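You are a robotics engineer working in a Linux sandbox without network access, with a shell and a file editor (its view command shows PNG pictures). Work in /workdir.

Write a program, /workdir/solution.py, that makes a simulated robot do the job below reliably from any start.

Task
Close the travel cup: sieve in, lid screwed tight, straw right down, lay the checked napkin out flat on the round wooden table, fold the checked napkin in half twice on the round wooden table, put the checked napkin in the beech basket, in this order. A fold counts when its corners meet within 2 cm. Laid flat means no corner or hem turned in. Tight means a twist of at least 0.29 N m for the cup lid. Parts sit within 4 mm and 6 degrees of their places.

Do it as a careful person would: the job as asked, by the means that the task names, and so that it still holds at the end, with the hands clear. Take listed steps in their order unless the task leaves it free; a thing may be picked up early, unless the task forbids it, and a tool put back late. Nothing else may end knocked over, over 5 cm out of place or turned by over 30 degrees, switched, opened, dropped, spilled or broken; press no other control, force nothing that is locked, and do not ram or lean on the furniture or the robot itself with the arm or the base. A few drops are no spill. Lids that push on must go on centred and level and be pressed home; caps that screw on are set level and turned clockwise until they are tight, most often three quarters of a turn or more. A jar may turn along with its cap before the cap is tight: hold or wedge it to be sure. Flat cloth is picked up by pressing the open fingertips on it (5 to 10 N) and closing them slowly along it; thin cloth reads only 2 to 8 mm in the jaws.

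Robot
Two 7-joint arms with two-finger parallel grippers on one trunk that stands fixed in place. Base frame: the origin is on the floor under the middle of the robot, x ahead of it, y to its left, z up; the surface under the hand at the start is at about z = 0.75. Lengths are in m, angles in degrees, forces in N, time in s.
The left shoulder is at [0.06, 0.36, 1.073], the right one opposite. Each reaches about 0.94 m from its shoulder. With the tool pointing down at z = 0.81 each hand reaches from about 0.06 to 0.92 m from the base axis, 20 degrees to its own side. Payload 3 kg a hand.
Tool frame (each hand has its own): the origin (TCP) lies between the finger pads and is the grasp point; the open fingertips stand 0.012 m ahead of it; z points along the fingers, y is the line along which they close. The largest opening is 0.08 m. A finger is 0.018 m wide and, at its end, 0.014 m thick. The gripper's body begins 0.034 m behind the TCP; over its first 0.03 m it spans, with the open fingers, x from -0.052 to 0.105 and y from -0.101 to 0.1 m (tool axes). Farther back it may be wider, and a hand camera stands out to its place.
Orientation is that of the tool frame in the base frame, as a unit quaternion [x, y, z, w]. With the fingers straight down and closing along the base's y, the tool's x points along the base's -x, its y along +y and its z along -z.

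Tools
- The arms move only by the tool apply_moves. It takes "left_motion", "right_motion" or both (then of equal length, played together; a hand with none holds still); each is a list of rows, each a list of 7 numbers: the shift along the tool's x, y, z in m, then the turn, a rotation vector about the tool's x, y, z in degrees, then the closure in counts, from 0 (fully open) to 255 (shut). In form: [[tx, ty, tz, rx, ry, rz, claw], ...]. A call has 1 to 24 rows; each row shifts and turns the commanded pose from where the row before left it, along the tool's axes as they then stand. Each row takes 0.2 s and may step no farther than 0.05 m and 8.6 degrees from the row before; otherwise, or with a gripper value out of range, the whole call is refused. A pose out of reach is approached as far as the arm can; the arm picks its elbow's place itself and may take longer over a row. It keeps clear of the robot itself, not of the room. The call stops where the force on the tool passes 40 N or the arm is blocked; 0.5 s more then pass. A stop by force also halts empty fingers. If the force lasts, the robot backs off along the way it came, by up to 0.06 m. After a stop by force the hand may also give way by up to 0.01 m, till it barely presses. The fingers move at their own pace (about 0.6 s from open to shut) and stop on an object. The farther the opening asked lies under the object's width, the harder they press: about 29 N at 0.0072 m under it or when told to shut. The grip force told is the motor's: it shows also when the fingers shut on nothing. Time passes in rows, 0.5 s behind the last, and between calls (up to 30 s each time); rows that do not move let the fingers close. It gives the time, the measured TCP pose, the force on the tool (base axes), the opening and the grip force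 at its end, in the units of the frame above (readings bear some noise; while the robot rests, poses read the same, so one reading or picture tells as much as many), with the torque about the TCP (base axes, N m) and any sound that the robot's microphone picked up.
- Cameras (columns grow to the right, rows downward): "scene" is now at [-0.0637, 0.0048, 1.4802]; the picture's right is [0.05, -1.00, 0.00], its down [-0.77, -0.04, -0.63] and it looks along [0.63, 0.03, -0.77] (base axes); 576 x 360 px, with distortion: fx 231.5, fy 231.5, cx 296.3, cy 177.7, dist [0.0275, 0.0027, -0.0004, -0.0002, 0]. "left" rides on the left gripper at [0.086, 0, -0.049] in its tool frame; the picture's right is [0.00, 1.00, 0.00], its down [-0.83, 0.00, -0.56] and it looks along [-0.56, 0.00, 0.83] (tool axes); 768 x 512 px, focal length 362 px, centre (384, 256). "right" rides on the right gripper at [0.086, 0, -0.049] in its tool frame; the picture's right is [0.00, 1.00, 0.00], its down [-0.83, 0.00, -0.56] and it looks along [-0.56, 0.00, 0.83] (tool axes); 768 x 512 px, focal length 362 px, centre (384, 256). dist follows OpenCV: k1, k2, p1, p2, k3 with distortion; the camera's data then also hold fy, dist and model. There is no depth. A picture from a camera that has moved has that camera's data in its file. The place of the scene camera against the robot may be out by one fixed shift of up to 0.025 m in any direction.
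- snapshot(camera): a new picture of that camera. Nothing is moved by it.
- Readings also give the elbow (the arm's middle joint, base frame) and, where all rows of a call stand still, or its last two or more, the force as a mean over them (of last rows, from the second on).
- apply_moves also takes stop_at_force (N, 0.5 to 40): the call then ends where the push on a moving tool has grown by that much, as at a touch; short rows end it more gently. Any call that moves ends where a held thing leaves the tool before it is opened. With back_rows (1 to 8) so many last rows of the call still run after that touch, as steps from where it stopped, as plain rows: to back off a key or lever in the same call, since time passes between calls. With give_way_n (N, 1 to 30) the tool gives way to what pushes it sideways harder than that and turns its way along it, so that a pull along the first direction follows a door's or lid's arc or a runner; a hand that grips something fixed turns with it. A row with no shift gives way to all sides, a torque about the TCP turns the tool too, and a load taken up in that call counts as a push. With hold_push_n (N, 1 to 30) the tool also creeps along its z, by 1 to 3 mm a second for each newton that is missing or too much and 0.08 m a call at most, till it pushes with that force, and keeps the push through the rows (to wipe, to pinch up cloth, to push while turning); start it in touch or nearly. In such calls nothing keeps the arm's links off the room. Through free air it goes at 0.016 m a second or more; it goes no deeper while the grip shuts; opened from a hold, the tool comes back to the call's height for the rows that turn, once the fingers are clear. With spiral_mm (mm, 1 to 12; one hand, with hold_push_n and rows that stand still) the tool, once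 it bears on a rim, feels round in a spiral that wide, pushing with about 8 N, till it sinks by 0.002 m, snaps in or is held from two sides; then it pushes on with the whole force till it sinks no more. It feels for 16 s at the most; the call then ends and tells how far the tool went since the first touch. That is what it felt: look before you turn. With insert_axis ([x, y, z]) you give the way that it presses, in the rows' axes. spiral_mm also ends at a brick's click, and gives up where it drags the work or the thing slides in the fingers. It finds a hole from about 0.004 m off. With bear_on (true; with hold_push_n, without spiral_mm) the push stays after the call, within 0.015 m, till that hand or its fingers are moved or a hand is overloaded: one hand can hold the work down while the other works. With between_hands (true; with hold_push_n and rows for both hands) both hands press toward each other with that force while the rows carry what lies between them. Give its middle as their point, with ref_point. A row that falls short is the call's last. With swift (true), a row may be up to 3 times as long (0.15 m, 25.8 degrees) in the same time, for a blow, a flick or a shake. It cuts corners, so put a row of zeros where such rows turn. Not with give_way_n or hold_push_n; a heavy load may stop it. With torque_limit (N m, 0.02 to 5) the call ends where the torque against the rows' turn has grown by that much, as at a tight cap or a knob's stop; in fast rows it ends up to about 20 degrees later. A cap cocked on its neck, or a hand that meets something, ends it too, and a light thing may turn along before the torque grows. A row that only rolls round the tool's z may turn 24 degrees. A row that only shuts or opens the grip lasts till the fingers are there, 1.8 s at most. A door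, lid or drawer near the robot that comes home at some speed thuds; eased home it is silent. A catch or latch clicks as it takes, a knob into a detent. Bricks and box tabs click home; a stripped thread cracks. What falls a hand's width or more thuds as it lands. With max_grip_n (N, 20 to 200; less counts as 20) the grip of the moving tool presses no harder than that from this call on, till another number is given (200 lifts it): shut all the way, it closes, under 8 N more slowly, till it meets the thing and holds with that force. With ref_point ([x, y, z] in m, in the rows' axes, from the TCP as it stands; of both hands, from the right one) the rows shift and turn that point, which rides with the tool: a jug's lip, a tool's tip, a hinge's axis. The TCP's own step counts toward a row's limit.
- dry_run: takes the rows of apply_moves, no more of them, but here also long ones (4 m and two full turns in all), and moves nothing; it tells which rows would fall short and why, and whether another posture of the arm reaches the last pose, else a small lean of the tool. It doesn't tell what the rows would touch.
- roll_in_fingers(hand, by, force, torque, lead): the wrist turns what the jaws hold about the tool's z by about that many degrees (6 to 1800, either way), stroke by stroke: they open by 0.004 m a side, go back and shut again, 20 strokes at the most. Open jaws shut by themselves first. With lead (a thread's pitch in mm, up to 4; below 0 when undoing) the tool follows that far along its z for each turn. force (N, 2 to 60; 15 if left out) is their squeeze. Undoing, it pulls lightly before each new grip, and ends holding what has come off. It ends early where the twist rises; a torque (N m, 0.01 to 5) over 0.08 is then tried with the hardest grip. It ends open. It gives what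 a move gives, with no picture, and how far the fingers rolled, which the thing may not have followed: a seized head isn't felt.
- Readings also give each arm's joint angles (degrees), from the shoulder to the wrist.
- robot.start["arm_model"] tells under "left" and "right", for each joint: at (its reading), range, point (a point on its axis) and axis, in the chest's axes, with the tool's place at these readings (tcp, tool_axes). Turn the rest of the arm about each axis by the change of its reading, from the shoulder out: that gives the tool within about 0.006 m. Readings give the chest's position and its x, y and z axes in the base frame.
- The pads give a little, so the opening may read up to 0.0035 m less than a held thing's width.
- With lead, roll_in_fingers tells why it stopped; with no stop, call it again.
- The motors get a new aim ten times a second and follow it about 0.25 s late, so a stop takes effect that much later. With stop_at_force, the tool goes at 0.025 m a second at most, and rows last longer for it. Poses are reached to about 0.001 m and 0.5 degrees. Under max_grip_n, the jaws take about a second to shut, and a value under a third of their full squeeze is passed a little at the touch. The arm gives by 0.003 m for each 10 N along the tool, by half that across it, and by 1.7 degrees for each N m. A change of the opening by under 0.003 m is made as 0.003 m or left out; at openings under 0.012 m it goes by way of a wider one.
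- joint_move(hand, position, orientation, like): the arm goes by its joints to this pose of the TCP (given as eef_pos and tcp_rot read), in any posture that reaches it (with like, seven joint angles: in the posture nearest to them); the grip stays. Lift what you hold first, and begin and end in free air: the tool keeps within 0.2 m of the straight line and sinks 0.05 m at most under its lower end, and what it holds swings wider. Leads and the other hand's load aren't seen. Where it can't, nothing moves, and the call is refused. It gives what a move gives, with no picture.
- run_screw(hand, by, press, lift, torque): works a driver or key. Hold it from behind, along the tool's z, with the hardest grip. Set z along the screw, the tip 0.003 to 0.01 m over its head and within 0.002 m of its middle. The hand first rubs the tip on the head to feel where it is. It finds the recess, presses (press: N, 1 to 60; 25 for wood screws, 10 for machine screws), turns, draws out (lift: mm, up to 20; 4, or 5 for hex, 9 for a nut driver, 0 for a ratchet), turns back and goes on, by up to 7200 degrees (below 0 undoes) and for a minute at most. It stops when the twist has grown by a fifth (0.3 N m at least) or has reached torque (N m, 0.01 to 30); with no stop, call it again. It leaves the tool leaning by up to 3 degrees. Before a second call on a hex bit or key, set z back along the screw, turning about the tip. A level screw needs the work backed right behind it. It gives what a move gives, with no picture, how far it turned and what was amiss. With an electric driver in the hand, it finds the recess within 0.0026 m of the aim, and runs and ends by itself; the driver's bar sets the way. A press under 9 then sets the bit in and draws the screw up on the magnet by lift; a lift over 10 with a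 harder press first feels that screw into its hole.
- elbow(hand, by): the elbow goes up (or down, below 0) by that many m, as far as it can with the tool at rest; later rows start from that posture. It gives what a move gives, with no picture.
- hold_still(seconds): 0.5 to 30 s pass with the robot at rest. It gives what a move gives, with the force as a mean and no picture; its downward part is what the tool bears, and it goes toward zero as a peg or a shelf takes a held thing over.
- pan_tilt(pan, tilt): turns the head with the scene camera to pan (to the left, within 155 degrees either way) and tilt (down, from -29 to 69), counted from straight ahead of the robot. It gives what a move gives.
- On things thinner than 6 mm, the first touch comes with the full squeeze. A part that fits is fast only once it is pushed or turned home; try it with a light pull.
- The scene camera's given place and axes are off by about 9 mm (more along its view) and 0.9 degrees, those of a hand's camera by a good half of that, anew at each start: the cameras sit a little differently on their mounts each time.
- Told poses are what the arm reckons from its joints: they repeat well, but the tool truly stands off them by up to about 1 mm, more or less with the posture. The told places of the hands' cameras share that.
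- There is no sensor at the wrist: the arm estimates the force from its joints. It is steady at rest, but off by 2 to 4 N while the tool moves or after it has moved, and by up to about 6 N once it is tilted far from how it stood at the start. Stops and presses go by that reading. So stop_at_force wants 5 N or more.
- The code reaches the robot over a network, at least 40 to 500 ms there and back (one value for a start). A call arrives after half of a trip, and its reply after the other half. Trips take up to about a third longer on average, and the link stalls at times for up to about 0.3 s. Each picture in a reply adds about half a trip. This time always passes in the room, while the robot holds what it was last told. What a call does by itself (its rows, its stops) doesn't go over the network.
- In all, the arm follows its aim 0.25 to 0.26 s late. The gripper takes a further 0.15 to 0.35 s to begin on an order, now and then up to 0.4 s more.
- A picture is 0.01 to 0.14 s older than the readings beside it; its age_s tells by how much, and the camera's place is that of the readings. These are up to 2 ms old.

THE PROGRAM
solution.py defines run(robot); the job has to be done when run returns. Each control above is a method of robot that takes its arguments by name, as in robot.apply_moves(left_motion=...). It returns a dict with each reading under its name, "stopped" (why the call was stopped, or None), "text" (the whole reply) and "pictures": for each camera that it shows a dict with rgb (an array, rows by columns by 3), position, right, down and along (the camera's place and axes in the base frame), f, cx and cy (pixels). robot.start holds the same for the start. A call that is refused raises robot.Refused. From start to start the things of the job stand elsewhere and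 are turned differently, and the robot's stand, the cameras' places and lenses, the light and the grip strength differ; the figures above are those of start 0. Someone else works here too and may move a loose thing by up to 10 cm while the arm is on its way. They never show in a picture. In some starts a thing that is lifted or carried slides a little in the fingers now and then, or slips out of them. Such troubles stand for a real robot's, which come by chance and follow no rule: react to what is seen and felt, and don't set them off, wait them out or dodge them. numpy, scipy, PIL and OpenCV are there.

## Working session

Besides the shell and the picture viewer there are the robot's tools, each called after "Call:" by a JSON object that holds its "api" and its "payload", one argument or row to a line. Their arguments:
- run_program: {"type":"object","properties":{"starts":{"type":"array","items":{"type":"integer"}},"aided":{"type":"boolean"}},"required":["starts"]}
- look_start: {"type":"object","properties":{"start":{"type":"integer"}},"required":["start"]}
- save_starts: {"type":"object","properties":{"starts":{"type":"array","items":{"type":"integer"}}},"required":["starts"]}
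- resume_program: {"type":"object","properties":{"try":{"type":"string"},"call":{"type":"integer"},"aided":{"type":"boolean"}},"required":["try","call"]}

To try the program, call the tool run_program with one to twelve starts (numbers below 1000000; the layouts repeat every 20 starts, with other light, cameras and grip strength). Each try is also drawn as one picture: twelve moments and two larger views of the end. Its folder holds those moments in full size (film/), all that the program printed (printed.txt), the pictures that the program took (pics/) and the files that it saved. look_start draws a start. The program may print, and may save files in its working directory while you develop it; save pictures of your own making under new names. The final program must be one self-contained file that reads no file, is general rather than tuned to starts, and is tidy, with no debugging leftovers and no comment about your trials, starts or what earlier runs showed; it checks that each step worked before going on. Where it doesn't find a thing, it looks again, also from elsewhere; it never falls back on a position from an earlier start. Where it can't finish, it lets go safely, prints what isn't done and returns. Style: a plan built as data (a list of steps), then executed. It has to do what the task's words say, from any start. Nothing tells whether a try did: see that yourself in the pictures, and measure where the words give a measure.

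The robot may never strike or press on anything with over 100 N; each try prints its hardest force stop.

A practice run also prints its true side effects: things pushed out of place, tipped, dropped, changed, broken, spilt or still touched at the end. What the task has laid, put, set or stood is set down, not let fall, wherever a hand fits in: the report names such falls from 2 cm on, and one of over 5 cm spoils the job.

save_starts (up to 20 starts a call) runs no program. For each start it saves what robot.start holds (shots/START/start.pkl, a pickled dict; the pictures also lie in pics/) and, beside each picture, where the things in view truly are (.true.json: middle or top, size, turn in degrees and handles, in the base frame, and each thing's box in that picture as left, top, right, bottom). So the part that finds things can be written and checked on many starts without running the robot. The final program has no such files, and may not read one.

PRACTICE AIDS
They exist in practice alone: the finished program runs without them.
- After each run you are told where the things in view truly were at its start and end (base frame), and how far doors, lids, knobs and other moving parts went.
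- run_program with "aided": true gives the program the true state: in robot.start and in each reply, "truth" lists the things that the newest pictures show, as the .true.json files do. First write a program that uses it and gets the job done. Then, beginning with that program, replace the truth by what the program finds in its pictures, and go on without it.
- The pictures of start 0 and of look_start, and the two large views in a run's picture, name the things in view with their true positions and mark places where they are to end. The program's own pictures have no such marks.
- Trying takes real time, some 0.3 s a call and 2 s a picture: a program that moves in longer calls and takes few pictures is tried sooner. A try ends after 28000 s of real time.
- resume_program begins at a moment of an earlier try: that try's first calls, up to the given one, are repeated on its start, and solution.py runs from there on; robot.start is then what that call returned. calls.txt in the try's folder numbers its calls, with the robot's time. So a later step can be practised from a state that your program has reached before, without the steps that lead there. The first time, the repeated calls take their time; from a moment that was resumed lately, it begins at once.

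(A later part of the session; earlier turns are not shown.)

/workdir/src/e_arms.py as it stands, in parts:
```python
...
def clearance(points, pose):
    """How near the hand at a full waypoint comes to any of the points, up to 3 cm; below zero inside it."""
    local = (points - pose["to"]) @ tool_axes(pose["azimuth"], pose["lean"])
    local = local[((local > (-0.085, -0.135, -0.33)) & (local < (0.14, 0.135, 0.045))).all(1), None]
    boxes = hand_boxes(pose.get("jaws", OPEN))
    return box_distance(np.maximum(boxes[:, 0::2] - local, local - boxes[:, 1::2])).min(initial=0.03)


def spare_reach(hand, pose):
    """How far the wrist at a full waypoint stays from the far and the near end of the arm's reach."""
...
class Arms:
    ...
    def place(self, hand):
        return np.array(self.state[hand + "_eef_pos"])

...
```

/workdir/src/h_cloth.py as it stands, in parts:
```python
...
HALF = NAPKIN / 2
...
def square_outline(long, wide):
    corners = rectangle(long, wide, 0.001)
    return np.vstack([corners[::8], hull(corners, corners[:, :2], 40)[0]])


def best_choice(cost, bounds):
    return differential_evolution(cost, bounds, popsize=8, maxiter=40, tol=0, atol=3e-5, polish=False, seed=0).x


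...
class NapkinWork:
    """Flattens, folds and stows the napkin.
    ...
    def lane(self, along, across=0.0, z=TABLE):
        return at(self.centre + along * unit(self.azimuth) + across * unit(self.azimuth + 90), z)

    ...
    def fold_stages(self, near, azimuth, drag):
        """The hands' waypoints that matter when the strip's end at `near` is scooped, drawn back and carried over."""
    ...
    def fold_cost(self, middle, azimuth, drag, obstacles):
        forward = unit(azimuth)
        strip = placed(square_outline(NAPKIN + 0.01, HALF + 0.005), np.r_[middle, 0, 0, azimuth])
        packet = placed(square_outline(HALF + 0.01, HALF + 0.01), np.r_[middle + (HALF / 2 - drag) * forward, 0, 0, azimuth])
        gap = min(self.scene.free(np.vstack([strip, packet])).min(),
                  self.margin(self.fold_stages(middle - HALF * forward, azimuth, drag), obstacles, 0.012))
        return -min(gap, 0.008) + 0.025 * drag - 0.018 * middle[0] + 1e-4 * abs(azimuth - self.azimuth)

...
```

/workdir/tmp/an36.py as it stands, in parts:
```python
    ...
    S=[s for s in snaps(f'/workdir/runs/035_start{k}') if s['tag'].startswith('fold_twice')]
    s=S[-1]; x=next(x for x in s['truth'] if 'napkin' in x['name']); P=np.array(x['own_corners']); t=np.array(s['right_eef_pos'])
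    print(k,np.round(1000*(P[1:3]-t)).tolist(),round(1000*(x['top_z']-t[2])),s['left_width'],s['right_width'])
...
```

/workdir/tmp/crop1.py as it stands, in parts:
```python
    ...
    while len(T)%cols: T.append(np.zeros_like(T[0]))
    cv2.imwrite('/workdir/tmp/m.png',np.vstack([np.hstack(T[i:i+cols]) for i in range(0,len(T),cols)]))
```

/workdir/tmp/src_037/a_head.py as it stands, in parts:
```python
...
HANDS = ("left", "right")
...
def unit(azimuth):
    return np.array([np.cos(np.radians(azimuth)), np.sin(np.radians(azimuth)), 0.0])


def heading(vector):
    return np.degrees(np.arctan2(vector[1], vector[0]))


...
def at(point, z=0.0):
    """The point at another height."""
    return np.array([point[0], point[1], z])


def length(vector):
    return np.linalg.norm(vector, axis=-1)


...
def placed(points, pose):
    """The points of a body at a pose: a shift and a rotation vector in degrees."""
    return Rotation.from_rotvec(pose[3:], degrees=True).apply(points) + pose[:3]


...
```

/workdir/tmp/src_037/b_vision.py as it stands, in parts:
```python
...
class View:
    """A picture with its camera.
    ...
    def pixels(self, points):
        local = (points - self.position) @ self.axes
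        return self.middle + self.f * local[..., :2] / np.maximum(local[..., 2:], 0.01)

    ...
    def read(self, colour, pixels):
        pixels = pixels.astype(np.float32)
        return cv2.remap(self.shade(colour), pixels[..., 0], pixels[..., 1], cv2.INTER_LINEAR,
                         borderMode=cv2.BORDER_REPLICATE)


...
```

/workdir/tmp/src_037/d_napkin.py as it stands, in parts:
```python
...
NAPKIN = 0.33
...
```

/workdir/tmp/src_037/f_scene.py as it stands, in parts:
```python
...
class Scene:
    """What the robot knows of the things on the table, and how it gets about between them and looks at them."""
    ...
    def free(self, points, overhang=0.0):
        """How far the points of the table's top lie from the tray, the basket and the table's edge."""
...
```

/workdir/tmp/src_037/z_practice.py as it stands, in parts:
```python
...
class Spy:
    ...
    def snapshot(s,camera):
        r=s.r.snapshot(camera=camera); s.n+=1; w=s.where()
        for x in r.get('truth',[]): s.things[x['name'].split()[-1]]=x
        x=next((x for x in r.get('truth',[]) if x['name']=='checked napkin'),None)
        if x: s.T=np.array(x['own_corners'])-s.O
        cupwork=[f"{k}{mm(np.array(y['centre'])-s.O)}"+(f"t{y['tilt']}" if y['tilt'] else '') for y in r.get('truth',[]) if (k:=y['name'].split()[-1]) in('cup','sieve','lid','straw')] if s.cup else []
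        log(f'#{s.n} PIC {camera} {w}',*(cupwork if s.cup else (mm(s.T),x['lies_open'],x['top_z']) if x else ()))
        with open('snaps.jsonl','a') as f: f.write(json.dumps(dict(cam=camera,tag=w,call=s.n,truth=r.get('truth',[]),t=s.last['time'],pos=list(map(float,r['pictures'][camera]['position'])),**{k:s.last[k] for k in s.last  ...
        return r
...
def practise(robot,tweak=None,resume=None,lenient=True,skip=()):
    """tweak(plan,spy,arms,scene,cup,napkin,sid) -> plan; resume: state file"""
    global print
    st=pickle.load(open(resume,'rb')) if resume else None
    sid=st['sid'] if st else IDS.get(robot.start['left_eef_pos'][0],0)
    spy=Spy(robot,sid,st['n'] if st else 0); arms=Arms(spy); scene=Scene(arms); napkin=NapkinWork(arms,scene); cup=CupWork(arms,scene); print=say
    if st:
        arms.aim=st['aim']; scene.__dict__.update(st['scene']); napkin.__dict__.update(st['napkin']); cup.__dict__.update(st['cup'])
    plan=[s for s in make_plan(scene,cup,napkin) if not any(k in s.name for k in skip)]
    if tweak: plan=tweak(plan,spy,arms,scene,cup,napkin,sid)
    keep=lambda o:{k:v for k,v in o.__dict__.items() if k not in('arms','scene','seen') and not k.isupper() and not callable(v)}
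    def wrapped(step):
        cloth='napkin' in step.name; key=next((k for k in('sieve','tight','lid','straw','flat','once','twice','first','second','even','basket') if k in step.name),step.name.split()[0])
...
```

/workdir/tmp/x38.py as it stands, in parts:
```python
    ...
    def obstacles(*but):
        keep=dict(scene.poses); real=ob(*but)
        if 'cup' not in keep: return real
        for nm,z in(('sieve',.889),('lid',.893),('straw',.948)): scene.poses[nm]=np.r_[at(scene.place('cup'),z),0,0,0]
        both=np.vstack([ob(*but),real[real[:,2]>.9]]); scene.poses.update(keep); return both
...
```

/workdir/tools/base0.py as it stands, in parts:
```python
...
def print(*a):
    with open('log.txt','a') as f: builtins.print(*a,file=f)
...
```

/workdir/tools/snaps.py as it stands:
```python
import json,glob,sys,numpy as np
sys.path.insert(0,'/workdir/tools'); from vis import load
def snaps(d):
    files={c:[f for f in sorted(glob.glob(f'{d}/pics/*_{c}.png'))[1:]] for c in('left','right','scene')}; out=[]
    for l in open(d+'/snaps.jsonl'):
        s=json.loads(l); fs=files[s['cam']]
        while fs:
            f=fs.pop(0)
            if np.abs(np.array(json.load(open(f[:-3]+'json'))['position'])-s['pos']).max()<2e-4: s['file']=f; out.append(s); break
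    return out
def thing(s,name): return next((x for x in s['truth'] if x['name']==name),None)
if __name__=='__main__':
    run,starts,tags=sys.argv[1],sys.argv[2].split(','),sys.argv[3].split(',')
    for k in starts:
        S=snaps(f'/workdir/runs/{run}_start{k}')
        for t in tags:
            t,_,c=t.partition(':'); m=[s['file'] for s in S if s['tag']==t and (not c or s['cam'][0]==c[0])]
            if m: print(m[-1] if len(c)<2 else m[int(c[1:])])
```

```bash
cd /workdir; cat src/y_plan.py; cat src/d_napkin.py
```

```text
# ---------------------------------------------------------------- the plan

# After a failure the hands let go and the plan goes on at the step named in `back_to`, or at the same one.
Step = namedtuple("Step", "name do check let_go tries back_to", defaults=(None,))


def make_plan(scene, cup, napkin):
    flat = "lay the napkin out flat"

    return [
        Step("find the things", scene.survey, scene.is_known, lambda: None, 3),
        Step("put the sieve in", partial(cup.seat, "sieve"), partial(cup.is_seated, "sieve"), cup.let_go, 6),
        Step("set the lid on", partial(cup.seat, "lid"), partial(cup.is_seated, "lid"), cup.let_go, 6),
        Step("screw the lid tight", cup.screw_lid, cup.is_lid_tight, cup.let_go, 5),
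        Step("put the straw right down", cup.insert_straw, cup.is_straw_down, cup.let_go, 6),
        Step(flat, napkin.flatten, napkin.is_flat, napkin.let_go, 6),
        Step("fold the napkin once", napkin.fold_once, napkin.is_folded_once, napkin.let_go, 3, flat),
        Step("fold the napkin twice", napkin.fold_twice, napkin.is_folded_twice, napkin.let_go, 3, flat),
        Step("put the napkin in the basket", napkin.stow, napkin.is_stowed, napkin.let_go, 3),
    ]


def execute(plan, troubles):
    """Work through the plan; returns the names of the steps that are not done."""
    names, failures, index = [step.name for step in plan], Counter(), 0
    while index < len(plan):
        step = plan[index]
        try:
            step.do()
            if not step.check():
                raise Failed("it does not look right")
            index += 1
        except troubles as trouble:
            print(f"Could not {step.name}: {trouble}")
            with suppress(*troubles):
                step.let_go()
            failures[step.name] += 1
            if failures[step.name] == step.tries:
                break
            index = names.index(step.back_to or step.name)
    return names[index:]


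def run(robot):
    arms = Arms(robot)
    scene = Scene(arms)
    undone = execute(make_plan(scene, CupWork(arms, scene), NapkinWork(arms, scene)), (Failed, robot.Refused))
    print("Not done: " + "; ".join(undone) if undone else "The job is done.")

# ---------------------------------------------------------------- the napkin

NAPKIN = 0.33
CHECK = NAPKIN / 10
STRIPE = 0.0112

Corner = namedtuple("Corner", "tip inward white_hems doubt")
# A place on the outline, the way out there, and how far the top layer ends short of it.
Hem = namedtuple("Hem", "place outward short")


def band(inside, white_hem):
    """Whether the checks are green this far inside a hem of that kind."""
    return inside % CHECK > STRIPE if white_hem else inside % CHECK < CHECK - STRIPE


class Napkin:
    """The napkin as one view shows it: its outline at height z, counter-clockwise in 1 mm steps."""

    def __init__(self, view, near, others=(), z=TABLE + 0.001, colour=pale):
        self.view, self.z = view, z
        ground = grid(at(near, z), 0.35, 0.001)
        pixels = view.pixels(ground)
        free = view.shows(pixels, others).astype(np.uint8)
        checks = cv2.morphologyEx(free & (view.read(green, pixels) > 0.035), cv2.MORPH_OPEN, np.ones((3, 3)))
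        if checks.sum() < 1500:
            raise Failed("the napkin is not in view")
        away, tone = cv2.distanceTransform(1 - checks, cv2.DIST_L2, 5), view.read(colour, pixels)
        wood = np.median(tone[(free > 0) & (away > 18) & (away < 40)])
        cloth = ndimage.binary_fill_holes((free > 0) & (away < 17) & (tone > wood + 0.035))
        labels, count = ndimage.label(cv2.morphologyEx(cloth.astype(np.uint8), cv2.MORPH_OPEN, np.ones((2, 2))))
        cloth = labels == 1 + np.argmax(ndimage.sum(checks, labels, range(1, count + 1)))
        rim = max(cv2.findContours(cloth.astype(np.uint8), cv2.RETR_EXTERNAL, cv2.CHAIN_APPROX_NONE)[0], key=len)
        rim = ndimage.gaussian_filter1d(ground[rim[:, 0, 1], rim[:, 0, 0]], 1.0, axis=0, mode="wrap")
        run = np.r_[0, np.cumsum(length(np.diff(rim, axis=0)))]
        self.outline = np.stack([np.interp(np.arange(0, run[-1], 0.001), run, column) for column in rim.T], 1)
        self.normals = np.cross(normed(np.roll(self.outline, -6, 0) - np.roll(self.outline, 6, 0)), UP)
        self.area, self.middle = cloth.sum() * 1e-6, ground[cloth].mean(0)
        self.whole = view.shows(view.pixels(self.middle + 1.03 * (self.outline - self.middle))).all()
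        self.green_level = 0.45 * np.median(view.read(green, pixels)[cloth & (checks > 0)])
        labels, count = ndimage.label(ndimage.binary_erosion(cloth & self.is_green(ground), iterations=2))
        sizes = np.bincount(labels.ravel())[1:]
        self.checks = int(np.sum((sizes > 130) & (sizes < 650)))

    def is_green(self, points):
        return self.view.read(green, self.view.pixels(points)) > self.green_level

    def corners(self):
        """The napkin's own corners that lie open: square, sharp, and with the checks running along their hems."""
        outline, found = self.outline, []
        ahead, behind = np.roll(outline, -15, 0) - outline, np.roll(outline, 15, 0) - outline
        angles = (heading(behind.T) - heading(ahead.T)) % 360
        for i in np.nonzero((angles == ndimage.minimum_filter1d(angles, 31, mode="wrap")) & (angles < 130))[0]:
            hems = [outline[(i + way * np.arange(4, 26)) % len(outline)] for way in (1, -1)]
            ways = [np.linalg.svd(hem - hem.mean(0))[2][0] for hem in hems]
            ways = [way * np.sign(way @ (hem.mean(0) - outline[i])) for way, hem in zip(ways, hems)]
            back = np.linalg.lstsq(np.stack([ways[0], -ways[1]], 1), hems[1].mean(0) - hems[0].mean(0), rcond=None)[0]
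            tip = hems[0].mean(0) + back[0] * ways[0]
            s, t = np.meshgrid(*[np.arange(0.003, 0.029, 0.001)] * 2)
            seen = self.is_green(tip + s[..., None] * ways[0] + t[..., None] * ways[1])
            wrong, white = min((np.mean(seen != (band(s, a) & band(t, b))), a + b) for a in (0, 1) for b in (0, 1))
            doubt = wrong + abs(ways[0] @ ways[1] - 0.08) / 2 + 30 * length(outline - tip).min()
            found.append(Corner(tip, heading(ways[0] + ways[1]), white, doubt))
        return sorted(found, key=lambda corner: corner.doubt)

    def has_white_hem(self, outward):
        """Whether the hem that faces this way is the white one, rather than the hem opposite."""
        shares = [self.is_green(self.outline[self.normals @ way > 0.9] - 0.005 * way).mean() for way in (outward, -outward)]
        return shares[0] < shares[1]

    def seam(self, point, along, across, from_white, middle=0.0):
        """How far along from a point, near `middle`, the pattern starts anew as at a white hem or as at a green one."""
        s, t = np.meshgrid(np.arange(middle - CHECK, middle + CHECK, 0.0005), np.arange(0.003, 0.034, 0.001))
        white = ~self.is_green(point + s[..., None] * along + t[..., None] * across)
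        stripe = np.angle(np.sum(white * np.exp(2j * np.pi * s / CHECK))) / (2 * np.pi) * CHECK
        return wrap(stripe + (-0.5 if from_white else 0.5) * STRIPE, middle, CHECK)

    def top_corner(self, tip, inward, white_hems):
        """The corner of the top layer near a corner of the outline, and how well the checks there bear it out.

        `inward` holds the azimuths that lead in from the layer's two hems, `white_hems` the kinds of these.
        """
        s, t = np.meshgrid(np.arange(-0.008, 0.125, 0.001), np.arange(-0.011, 0.09, 0.001), indexing="ij")
        u, v = s[:70, :70] - s.min(), t[:70, :70] - t.min()
        fade = np.exp(-np.hypot(u, v) / 0.04)
        checks = np.float32(((band(u, white_hems[0]) & band(v, white_hems[1])) - 0.5) * fade / fade.sum())
        best = (-np.inf, None, 0.0)
        for skews in itertools.product((-6, 0, 6), repeat=2):
            points = tip + s[..., None] * unit(inward[0] + skews[0]) + t[..., None] * unit(inward[1] + skews[1])
            agree = 0.5 + 2 * cv2.matchTemplate(np.float32(self.is_green(points) - 0.5), checks, cv2.TM_CCORR)
            worth = agree - 3.5 * s[:len(agree), :1]
            cell = np.unravel_index(worth.argmax(), worth.shape)
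            best = max(best, (worth[cell], points[cell], agree[cell]), key=lambda found: found[0])
        return best[1:]

    def hems(self, tip, inward, white_hems):
        """How the layers meet at the two hems next to a corner of the outline."""
        top, support = self.top_corner(tip, inward, white_hems)
        if support < 0.7:
            raise Failed("the top layer's corner is not to be seen")
        ways = [unit(azimuth) for azimuth in inward]
        places = [self.edge(top + 0.02 * way + 0.016 * other, -way) for way, other in (ways, ways[::-1])]
        return [Hem(place, -way, (top - place) @ way) for place, way in zip(places, ways)]

    def edge(self, point, outward, band=0.008):
        """The outline's farthest place from `point` in a direction."""
        offsets = self.outline - point
        near = (np.abs(offsets @ np.cross(UP, outward)) < band) & (offsets @ outward > 0)
        if not near.any():
            raise Failed("the napkin does not lie where it should")
        return at(point + np.percentile(offsets[near] @ outward, 75) * outward, self.z)

    def tip(self, near, outward, within=0.04):
        """The outline's outermost point near a place, or None where it cannot be seen."""
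        points = self.outline[length((self.outline - near)[:, :2]) < within]
        if not len(points):
            return None
        tip = points[(points @ outward).argmax()]
        clear = self.view.shows(self.view.pixels(tip + circles((0.004, 0.0), count=8))).all()
        return tip if clear and length((tip - near)[:2]) < within - 0.003 else None

    def quad(self, azimuth):
        """Where the four sides meet: far left, far right, near right and near left, looking along the azimuth."""
        box = cv2.minAreaRect((self.outline[:, :2] * 1000).astype(np.float32))
        forward, lines = wrap(box[2], azimuth, 90), []
        for side in range(4):
            outward, along = unit(forward + 90 - 90 * side), unit(forward - 90 * side)
            out, run = self.outline @ outward, self.outline @ along
            keep = (self.normals @ outward > 0.85) & (out > out.max() - 0.04)
            if keep.sum() < 40:
                raise Failed("the napkin has no straight sides")
            slope, offset = np.polyfit(run[keep], out[keep], 1)
            lines.append(np.r_[(outward - slope * along)[:2], offset])
        pairs = np.array([[lines[side], lines[(side + 1) % 4]] for side in range(4)])
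        return np.array([at(np.linalg.solve(pair[:, :2], pair[:, 2]), self.z) for pair in pairs])
```

```bash
cd /workdir; cat > tmp/f2plan.py <<'E'
import sys,pickle,glob,numpy as np
sys.path.insert(0,'/workdir')
src=''.join(open(f).read() for f in sorted(glob.glob('/workdir/src/[a-y]_*.py')))
exec(src)
SHIFT={0:(0,0),1:(.05,.1),4:(0,.05),5:(.05,-.05),9:(.05,.05),10:(-.1,.1),15:(.1,0)}
def load(k):
    st=pickle.load(open(glob.glob(f'/workdir/runs/038_start{k}/state_twice_*.pkl')[0],'rb'))
    scene=Scene(None); scene.__dict__.update(st['scene']); n=NapkinWork(None,scene); n.__dict__.update(st['napkin'])
    for nm,z in(('sieve',.889),('lid',.893),('straw',.948)): scene.poses[nm]=np.r_[at(scene.place('cup'),z),0,0,0]
    return scene,n
mm=lambda v:np.round(np.array(v)*1000).astype(int).tolist()
def parts(n,middle,az,drag,ob):
    st=n.fold_stages(middle-HALF*unit(az),az,drag)
    strip=placed(square_outline(NAPKIN+.01,HALF+.005),np.r_[middle,0,0,az])
    return 'free',mm(n.scene.free(strip).min()),'reach',{h:mm([spare_reach(h,s[h]) for s in st]) for h in HANDS},'clear',{h:mm([clearance(ob,s[h]) for s in st]) for h in HANDS}
if __name__=='__main__':
  for k in SHIFT:
    scene,n=load(k); O=np.r_[SHIFT[k],0]; ob=scene.obstacles(); ob=ob[length((ob-n.centre)[:,:2])<.35]
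    c=best_choice(lambda c:n.fold_cost(n.lane(c[0],c[1]),n.azimuth+c[2],c[3],ob),[(-0.04,0.12),(-0.09,0.09),(-12,12),(0,0.2)])
    m=n.lane(c[0],c[1]); print(k,mm(m-O),round(n.azimuth+c[2],1),'drag',mm(c[3]),*parts(n,m,n.azimuth+c[2],c[3],ob))
    if k==9:
        print('cup',mm(scene.place('cup')-O))
        print(clearance(ob,dict(to=np.array([.585,-.269,.767])+O,azimuth=95,lean=np.array([4,-3,0]),jaws=.04)))
E
python3 tmp/f2plan.py; grep -E "PIC.*fold_twice" runs/038_start9/log.txt | head -4 | cut -c1-150
```

```text
0 [535, -346, 750] 0.2 drag 102 free 10 reach {'left': [77, 120, 111, 64, 13, 19], 'right': [67, 15, 35, 124, 194, 184]} clear {'left': [30, 30, 30, 30, 22, 21], 'right': [30, 30, 30, 30, 20, 30]}
1 [537, -344, 750] 0.4 drag 104 free 12 reach {'left': [134, 183, 170, 113, 56, 63], 'right': [114, 56, 79, 169, 241, 232]} clear {'left': [30, 30, 30, 30, 22, 20], 'right': [30, 30, 30, 30, 20, 30]}
4 [535, -346, 750] 0.6 drag 98 free 9 reach {'left': [119, 161, 152, 102, 50, 56], 'right': [62, 12, 32, 123, 194, 184]} clear {'left': [30, 30, 30, 30, 22, 20], 'right': [30, 30, 30, 30, 20, 30]}
5 [548, -301, 750] -0.0 drag 163 free 10 reach {'left': [42, 115, 106, 58, 8, 14], 'right': [126, 17, 37, 126, 196, 186]} clear {'left': [30, 30, 30, 30, 21, 22], 'right': [30, 30, 30, 30, 30, 30]}
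9 [531, -347, 750] -0.1 drag 97 free 8 reach {'left': [95, 139, 127, 72, 18, 24], 'right': [105, 55, 78, 168, 239, 230]} clear {'left': [30, 30, 30, 30, 22, 21], 'right': [30, 30, 30, 30, 20, 30]}
cup [611, -141, 874]
-0.00018551154981735415
10 [576, -417, 750] -0.0 drag 0 free 41 reach {'left': [129, 126, 114, 61, 8, 14], 'right': [9, 50, 72, 163, 233, 223]} clear {'left': [30, 30, 30, 30, 30, 30], 'right': [25, 22, 30, 30, 20, 30]}
15 [548, -301, 750] -0.2 drag 154 free 9 reach {'left': [53, 131, 118, 63, 8, 14], 'right': [169, 65, 88, 179, 249, 240]} clear {'left': [30, 30, 30, 30, 20, 22], 'right': [30, 30, 30, 30, 30, 30]}
#92 PIC right look<fold_twice<_run_code [[704,-429,751],[373,-439,751],[364,-435,751],[697,-421,751]] 0.5 0.766
#94 PIC right look<fold_twice<_run_code [[704,-429,751],[373,-439,751],[364,-435,751],[697,-421,751]] 0.5 0.766
#105 PIC left fold_twice<_run_code<_run_module_as_main [[630,-421,751],[534,-431,799],[534,-424,798],[626,-415,751]] 0.27 0.819
#106 PIC right fold_twice<_run_code<_run_module_as_main [[630,-421,751],[534,-431,799],[534,-424,798],[626,-415,751]] 0.27 0.819
```

```bash
cd /workdir; cat > tmp/phase.py <<'E'
import sys,pickle,glob,json,numpy as np
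sys.path.insert(0,'/workdir/tools')
src=''.join(open(f).read() for f in sorted(glob.glob('/workdir/src/[a-y]_*.py')))
exec(src)
from snaps import snaps
def view_of(s,mounts):
    J=json.load(open(s['file'][:-3]+'json')); J['rgb']=cv2.imread(s['file'])[...,::-1].copy()
    for k in('position','right','down','along'): J[k]=np.array(J[k])
    return View(J,mounts[s['cam']]),J
def ortho(s,mounts,c,az,z=.753,ra=(-.13,.11),rc=(-.05,.2)):
    v,J=view_of(s,mounts); a,b=np.meshgrid(np.arange(*ra,.0008),np.arange(rc[1],rc[0],-.0008))
    P=at(c,z)+a[...,None]*unit(az)+b[...,None]*unit(az+90); px=v.pixels(P).astype(np.float32)
    im=cv2.remap(J['rgb'][...,::-1].copy(),px[...,0],px[...,1],cv2.INTER_LINEAR)
    x=next((x for x in s['truth'] if 'napkin' in x['name']),None)
    if x:
        for n,p in zip('ABCD',np.array(x['own_corners'])):
            q=(int(((p-c)@unit(az)-ra[0])/.0008),int((rc[1]-(p-c)@unit(az+90))/.0008)); cv2.circle(im,q,2,(0,0,255),-1); cv2.putText(im,n,q,0,.4,(255,0,0),1)
    return im
if __name__=='__main__':
    rows=[]
    for k in sys.argv[2:]:
        d=f'/workdir/runs/{sys.argv[1]}_start{k}'; S=snaps(d); M=pickle.load(open(glob.glob(d+'/state_twice*')[0],'rb'))['scene']['mounts']
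        pin=next(s for s in S if 'rel<lay' in s['tag']); c=np.array(pin['right_eef_pos']); az=heading(np.array(pin['left_eef_pos'])-c)-90
        L=[s for s in S if s['tag'].startswith('fold_twice') and s['cam']=='right'][:1]+[pin]+[s for s in S if 'rel<stroke' in s['tag']][:1]+[s for s in S if s['tag'].startswith('stroke')][:2]+[s for s in S if 'packet' in s['tag']][:1]
        T=[ortho(s,M,c,az) for s in L]
        for t,s in zip(T,L): cv2.putText(t,f"{k} {s['call']}",(2,12),0,.45,(0,255,255),1); cv2.line(t,(162,0),(162,312),(0,255,255),1)
        rows.append(np.hstack(T))
    cv2.imwrite('/workdir/tmp/m.png',np.vstack(rows))
E
python3 tmp/phase.py 038 0 2 15 14 6
```

```text
(no output)
```

View /workdir/tmp/m.png

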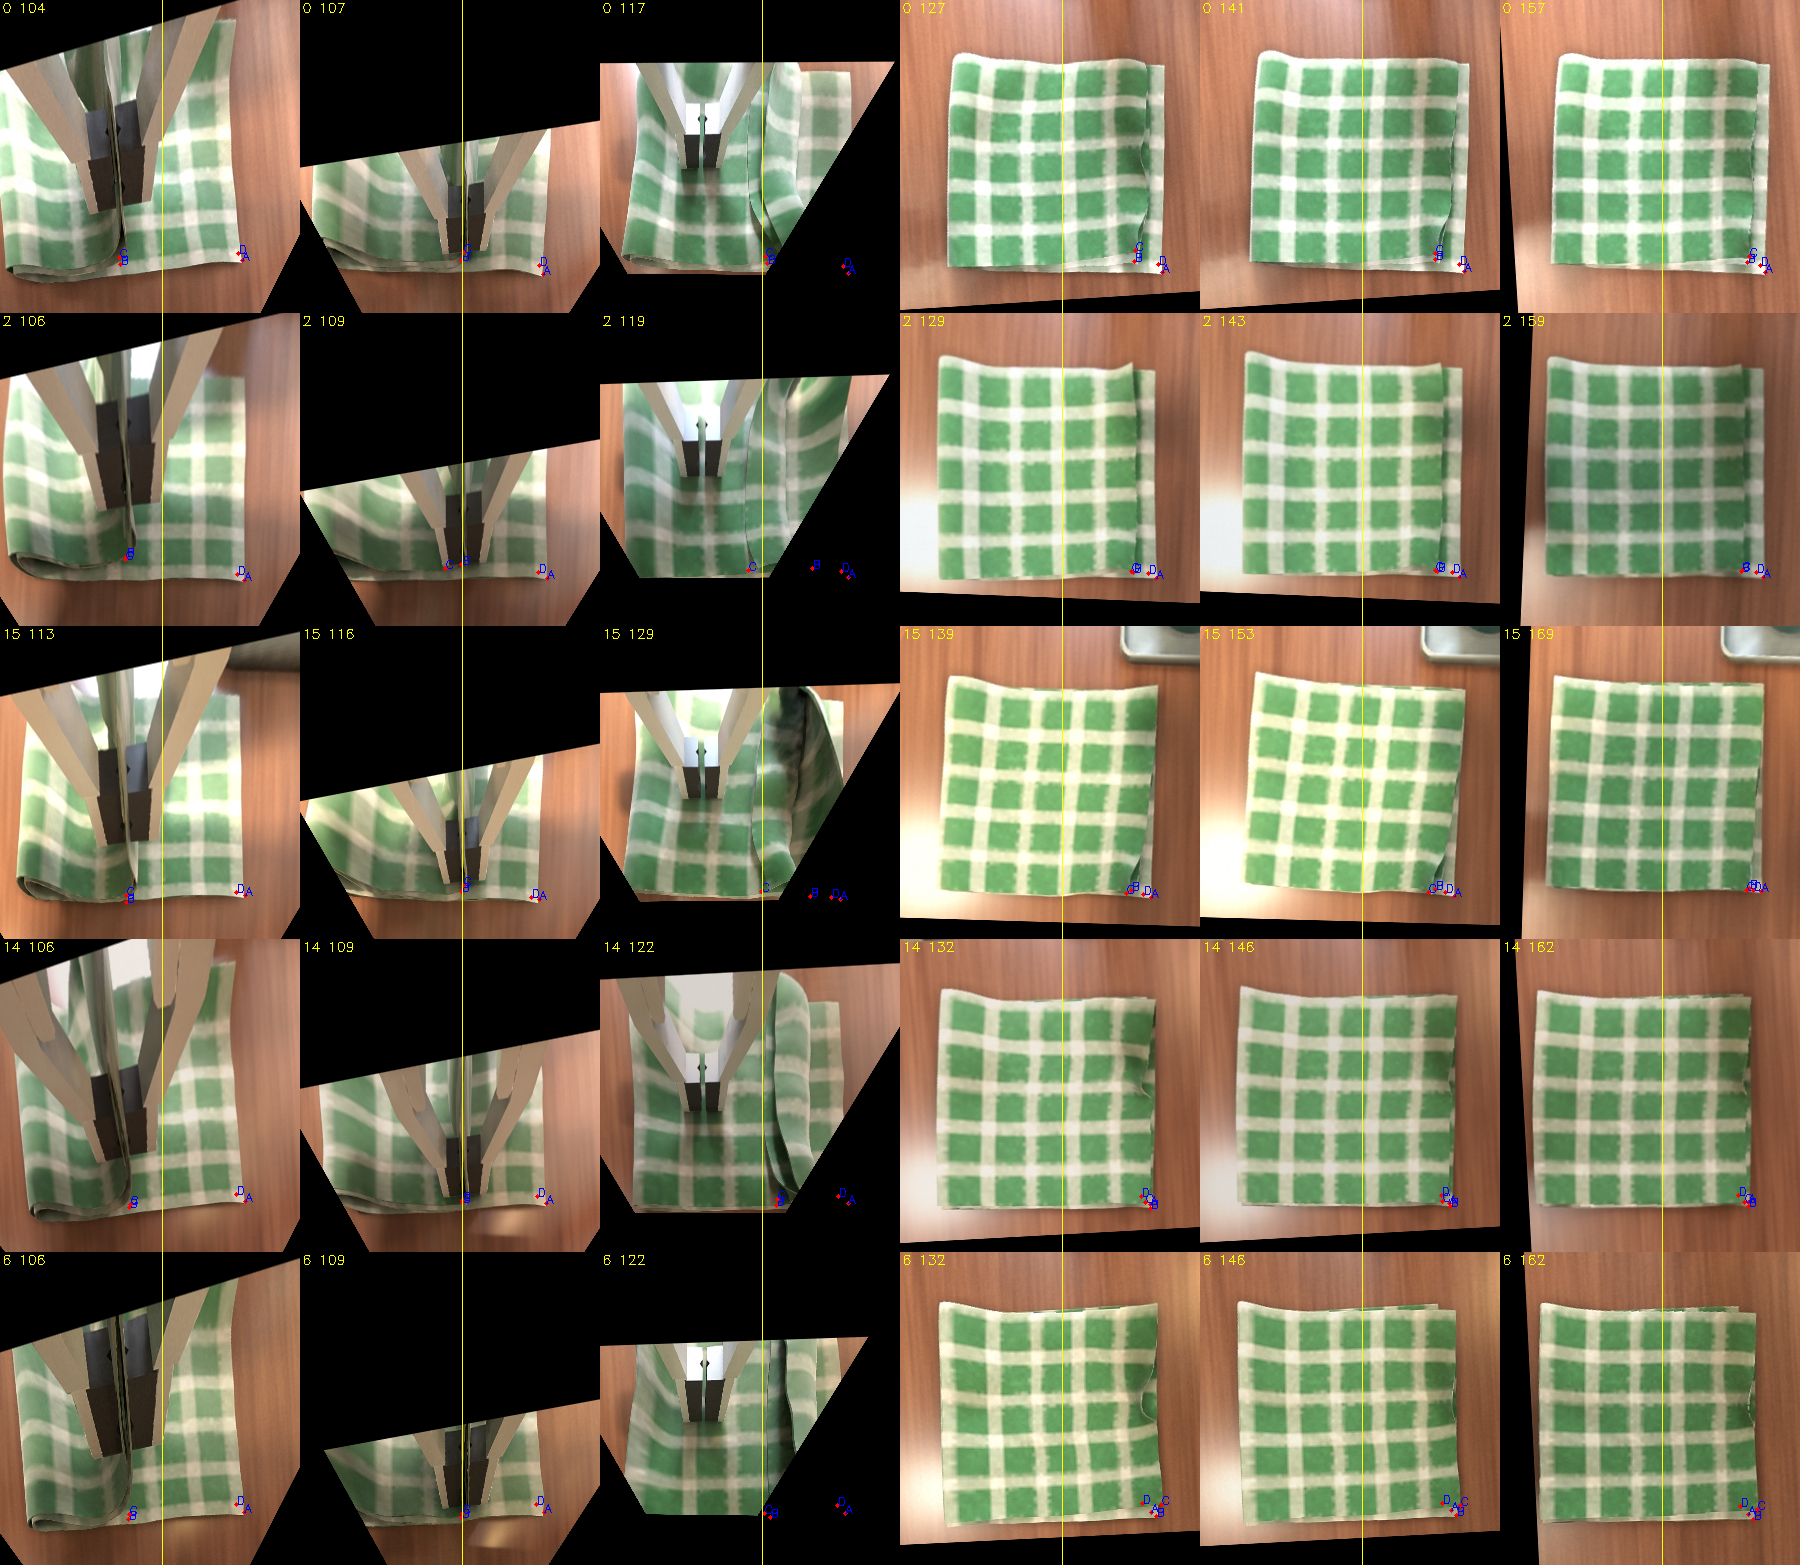

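```bash
cd /workdir; grep -n "def draw_top" -A32 tmp/src_037/h_cloth.py; grep -n "def even_out" -A25 tmp/src_037/h_cloth.py; grep -n "def packet_hems" -A14 tmp/src_037/h_cloth.py;  grep -n "def strip_hems" -A14 tmp/src_037/h_cloth.py
```

```text
152:    def draw_top(self, hem, tilt):
153-        """Pin the lower layers at a hem with one finger and draw the top layer up to it with the other."""
154-        way, obstacles = min(hem.short - 0.004, 0.04), self.scene.obstacles()
155-        place = at(hem.place - (hem.short + 0.019) / 2 * hem.outward, self.floor + TOUCH - TABLE + 0.001)
156-        spots = [reaching("right", place, heading(hem.outward) + turn, np.cross(hem.outward, UP), 0.004)
157-                 for turn in (-90, 90)]
158-        spots = [dict(spot, lean=spot["lean"] - tilt * hem.outward, jaws=hem.short + 0.014) for spot in spots]
159-        spot = max(spots, key=lambda spot: min(clearance(obstacles, spot), 0.006)
160-                   - 1e-5 * abs(wrap(spot["azimuth"] - MID_AZIMUTH["right"])))
161-        if clearance(obstacles, spot) > 0.003:
162-            self.land({"right": spot}, self.DRAW_PUSH)
163-            draw = dict(jaws=spot["jaws"] - way, by=way / 2 * hem.outward, rows=1 + int(way / 0.003))
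164-            self.arms.feel({"right": [draw, dict(rows=2)]}, hold_push_n=self.DRAW_PUSH, max_grip_n=20)
165-            self.arms.go("right", dict(by=0.05 * UP))
166-
167-    def even_out(self, hems):
168-        """Draw the top layer out wherever it ends short; `hems` looks how the layers meet."""
169-        for tilt in self.DRAW_TILTS:
170-            hem = max(hems(), key=lambda hem: hem.short)
171-            if hem.short < 0.010:
172-                break
173-            self.draw_top(hem, tilt)
174-
175-    def is_even(self, hems):
176-        shorts = np.maximum([hem.short for hem in hems()], 0)
177-        return length(shorts.reshape(-1, 2)).max() < 0.017
178-
179-    def between_hands(self):
180-        """The middle between the hands, the direction square to their line, and half their spacing."""
181-        left, right = map(self.arms.place, HANDS)
182-        return (left + right) / 2, heading(left - right) - 90, length(left - right) / 2
183-
184-    def carrying(self, keys, step, hinged=False):
167:    def even_out(self, hems):
168-        """Draw the top layer out wherever it ends short; `hems` looks how the layers meet."""
169-        for tilt in self.DRAW_TILTS:
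170-            hem = max(hems(), key=lambda hem: hem.short)
171-            if hem.short < 0.010:
172-                break
173-            self.draw_top(hem, tilt)
174-
175-    def is_even(self, hems):
176-        shorts = np.maximum([hem.short for hem in hems()], 0)
177-        return length(shorts.reshape(-1, 2)).max() < 0.017
178-
179-    def between_hands(self):
180-        """The middle between the hands, the direction square to their line, and half their spacing."""
181-        left, right = map(self.arms.place, HANDS)
182-        return (left + right) / 2, heading(left - right) - 90, length(left - right) / 2
183-
184-    def carrying(self, keys, step, hinged=False):
185-        """Waypoints for both hands through keys of (middle, height, azimuth, half spacing), leaning as reach asks."""
186-        keys = np.array([np.r_[middle[:2], rest] for middle, *rest in keys])
187-        ways = {hand: [] for hand in HANDS}
188-        for before, after in zip(keys, keys[1:]):
189-            count = 1 + int((length((after - before)[:3]) + 0.003 * abs(after - before)[3]) / step)
190-            for key in np.linspace(before, after, count + 1)[1:]:
191-                for hand, pose in side_by_side(at(key), *key[2:]).items():
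192-                    ways[hand].append(reaching(hand, pose["to"], pose["azimuth"], unit(key[3]) if hinged else None))
480:    def packet_hems(self):
481-        tip, white = self.packet()[1], (not self.white["left"], not self.white["far"])
482-        return self.seen.hems(tip, (self.fold_azimuth + 180, self.fold_azimuth + 90), white)
483-
484-    def is_folded_twice(self):
485-        quad = self.packet()
486-        return length(quad - np.roll(quad, 1, 0)).max() < HALF + 0.035 and self.seen.checks >= 22
487-
488-    # -- into the basket
489-
490-    def stow(self):
491-        """Take the packet by its four corners together and lay it along a diagonal of the basket."""
492-        arms, scene = self.arms, self.scene
493-        self.find_basket()
494-        quad = self.packet()
346:    def strip_hems(self):
347-        napkin = self.look(self.lane(-0.06), 0.34, 0.002)
348-        far_left, far_right = napkin.quad(self.azimuth)[:2]
349-        left, white = heading(far_left - far_right), self.white
350-        return (napkin.hems(far_left, (left + 90, left + 180), (white["far"], white["left"]))
351-                + napkin.hems(far_right, (left + 90, left), (white["far"], not white["left"])))
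352-
353-    # -- the second fold
354-
355-    def fold_stages(self, near, azimuth, drag):
356-        """The hands' waypoints that matter when the strip's end at `near` is scooped, drawn back and carried over."""
357-        forward, half = unit(azimuth), HALF / 2 + 0.005 - self.END_INSET
358-        goal = near + (NAPKIN - drag - self.FLAP) * forward
359-        stages = [(near + 0.036 * forward, TOUCH, 0, 0, OPEN), (near + (self.FLAP - drag) * forward, HELD, -6, 6, 0),
360-                  (near + (self.FLAP - drag + self.CARRY) * forward, HELD + self.CARRY, 0, 6, 0),
```

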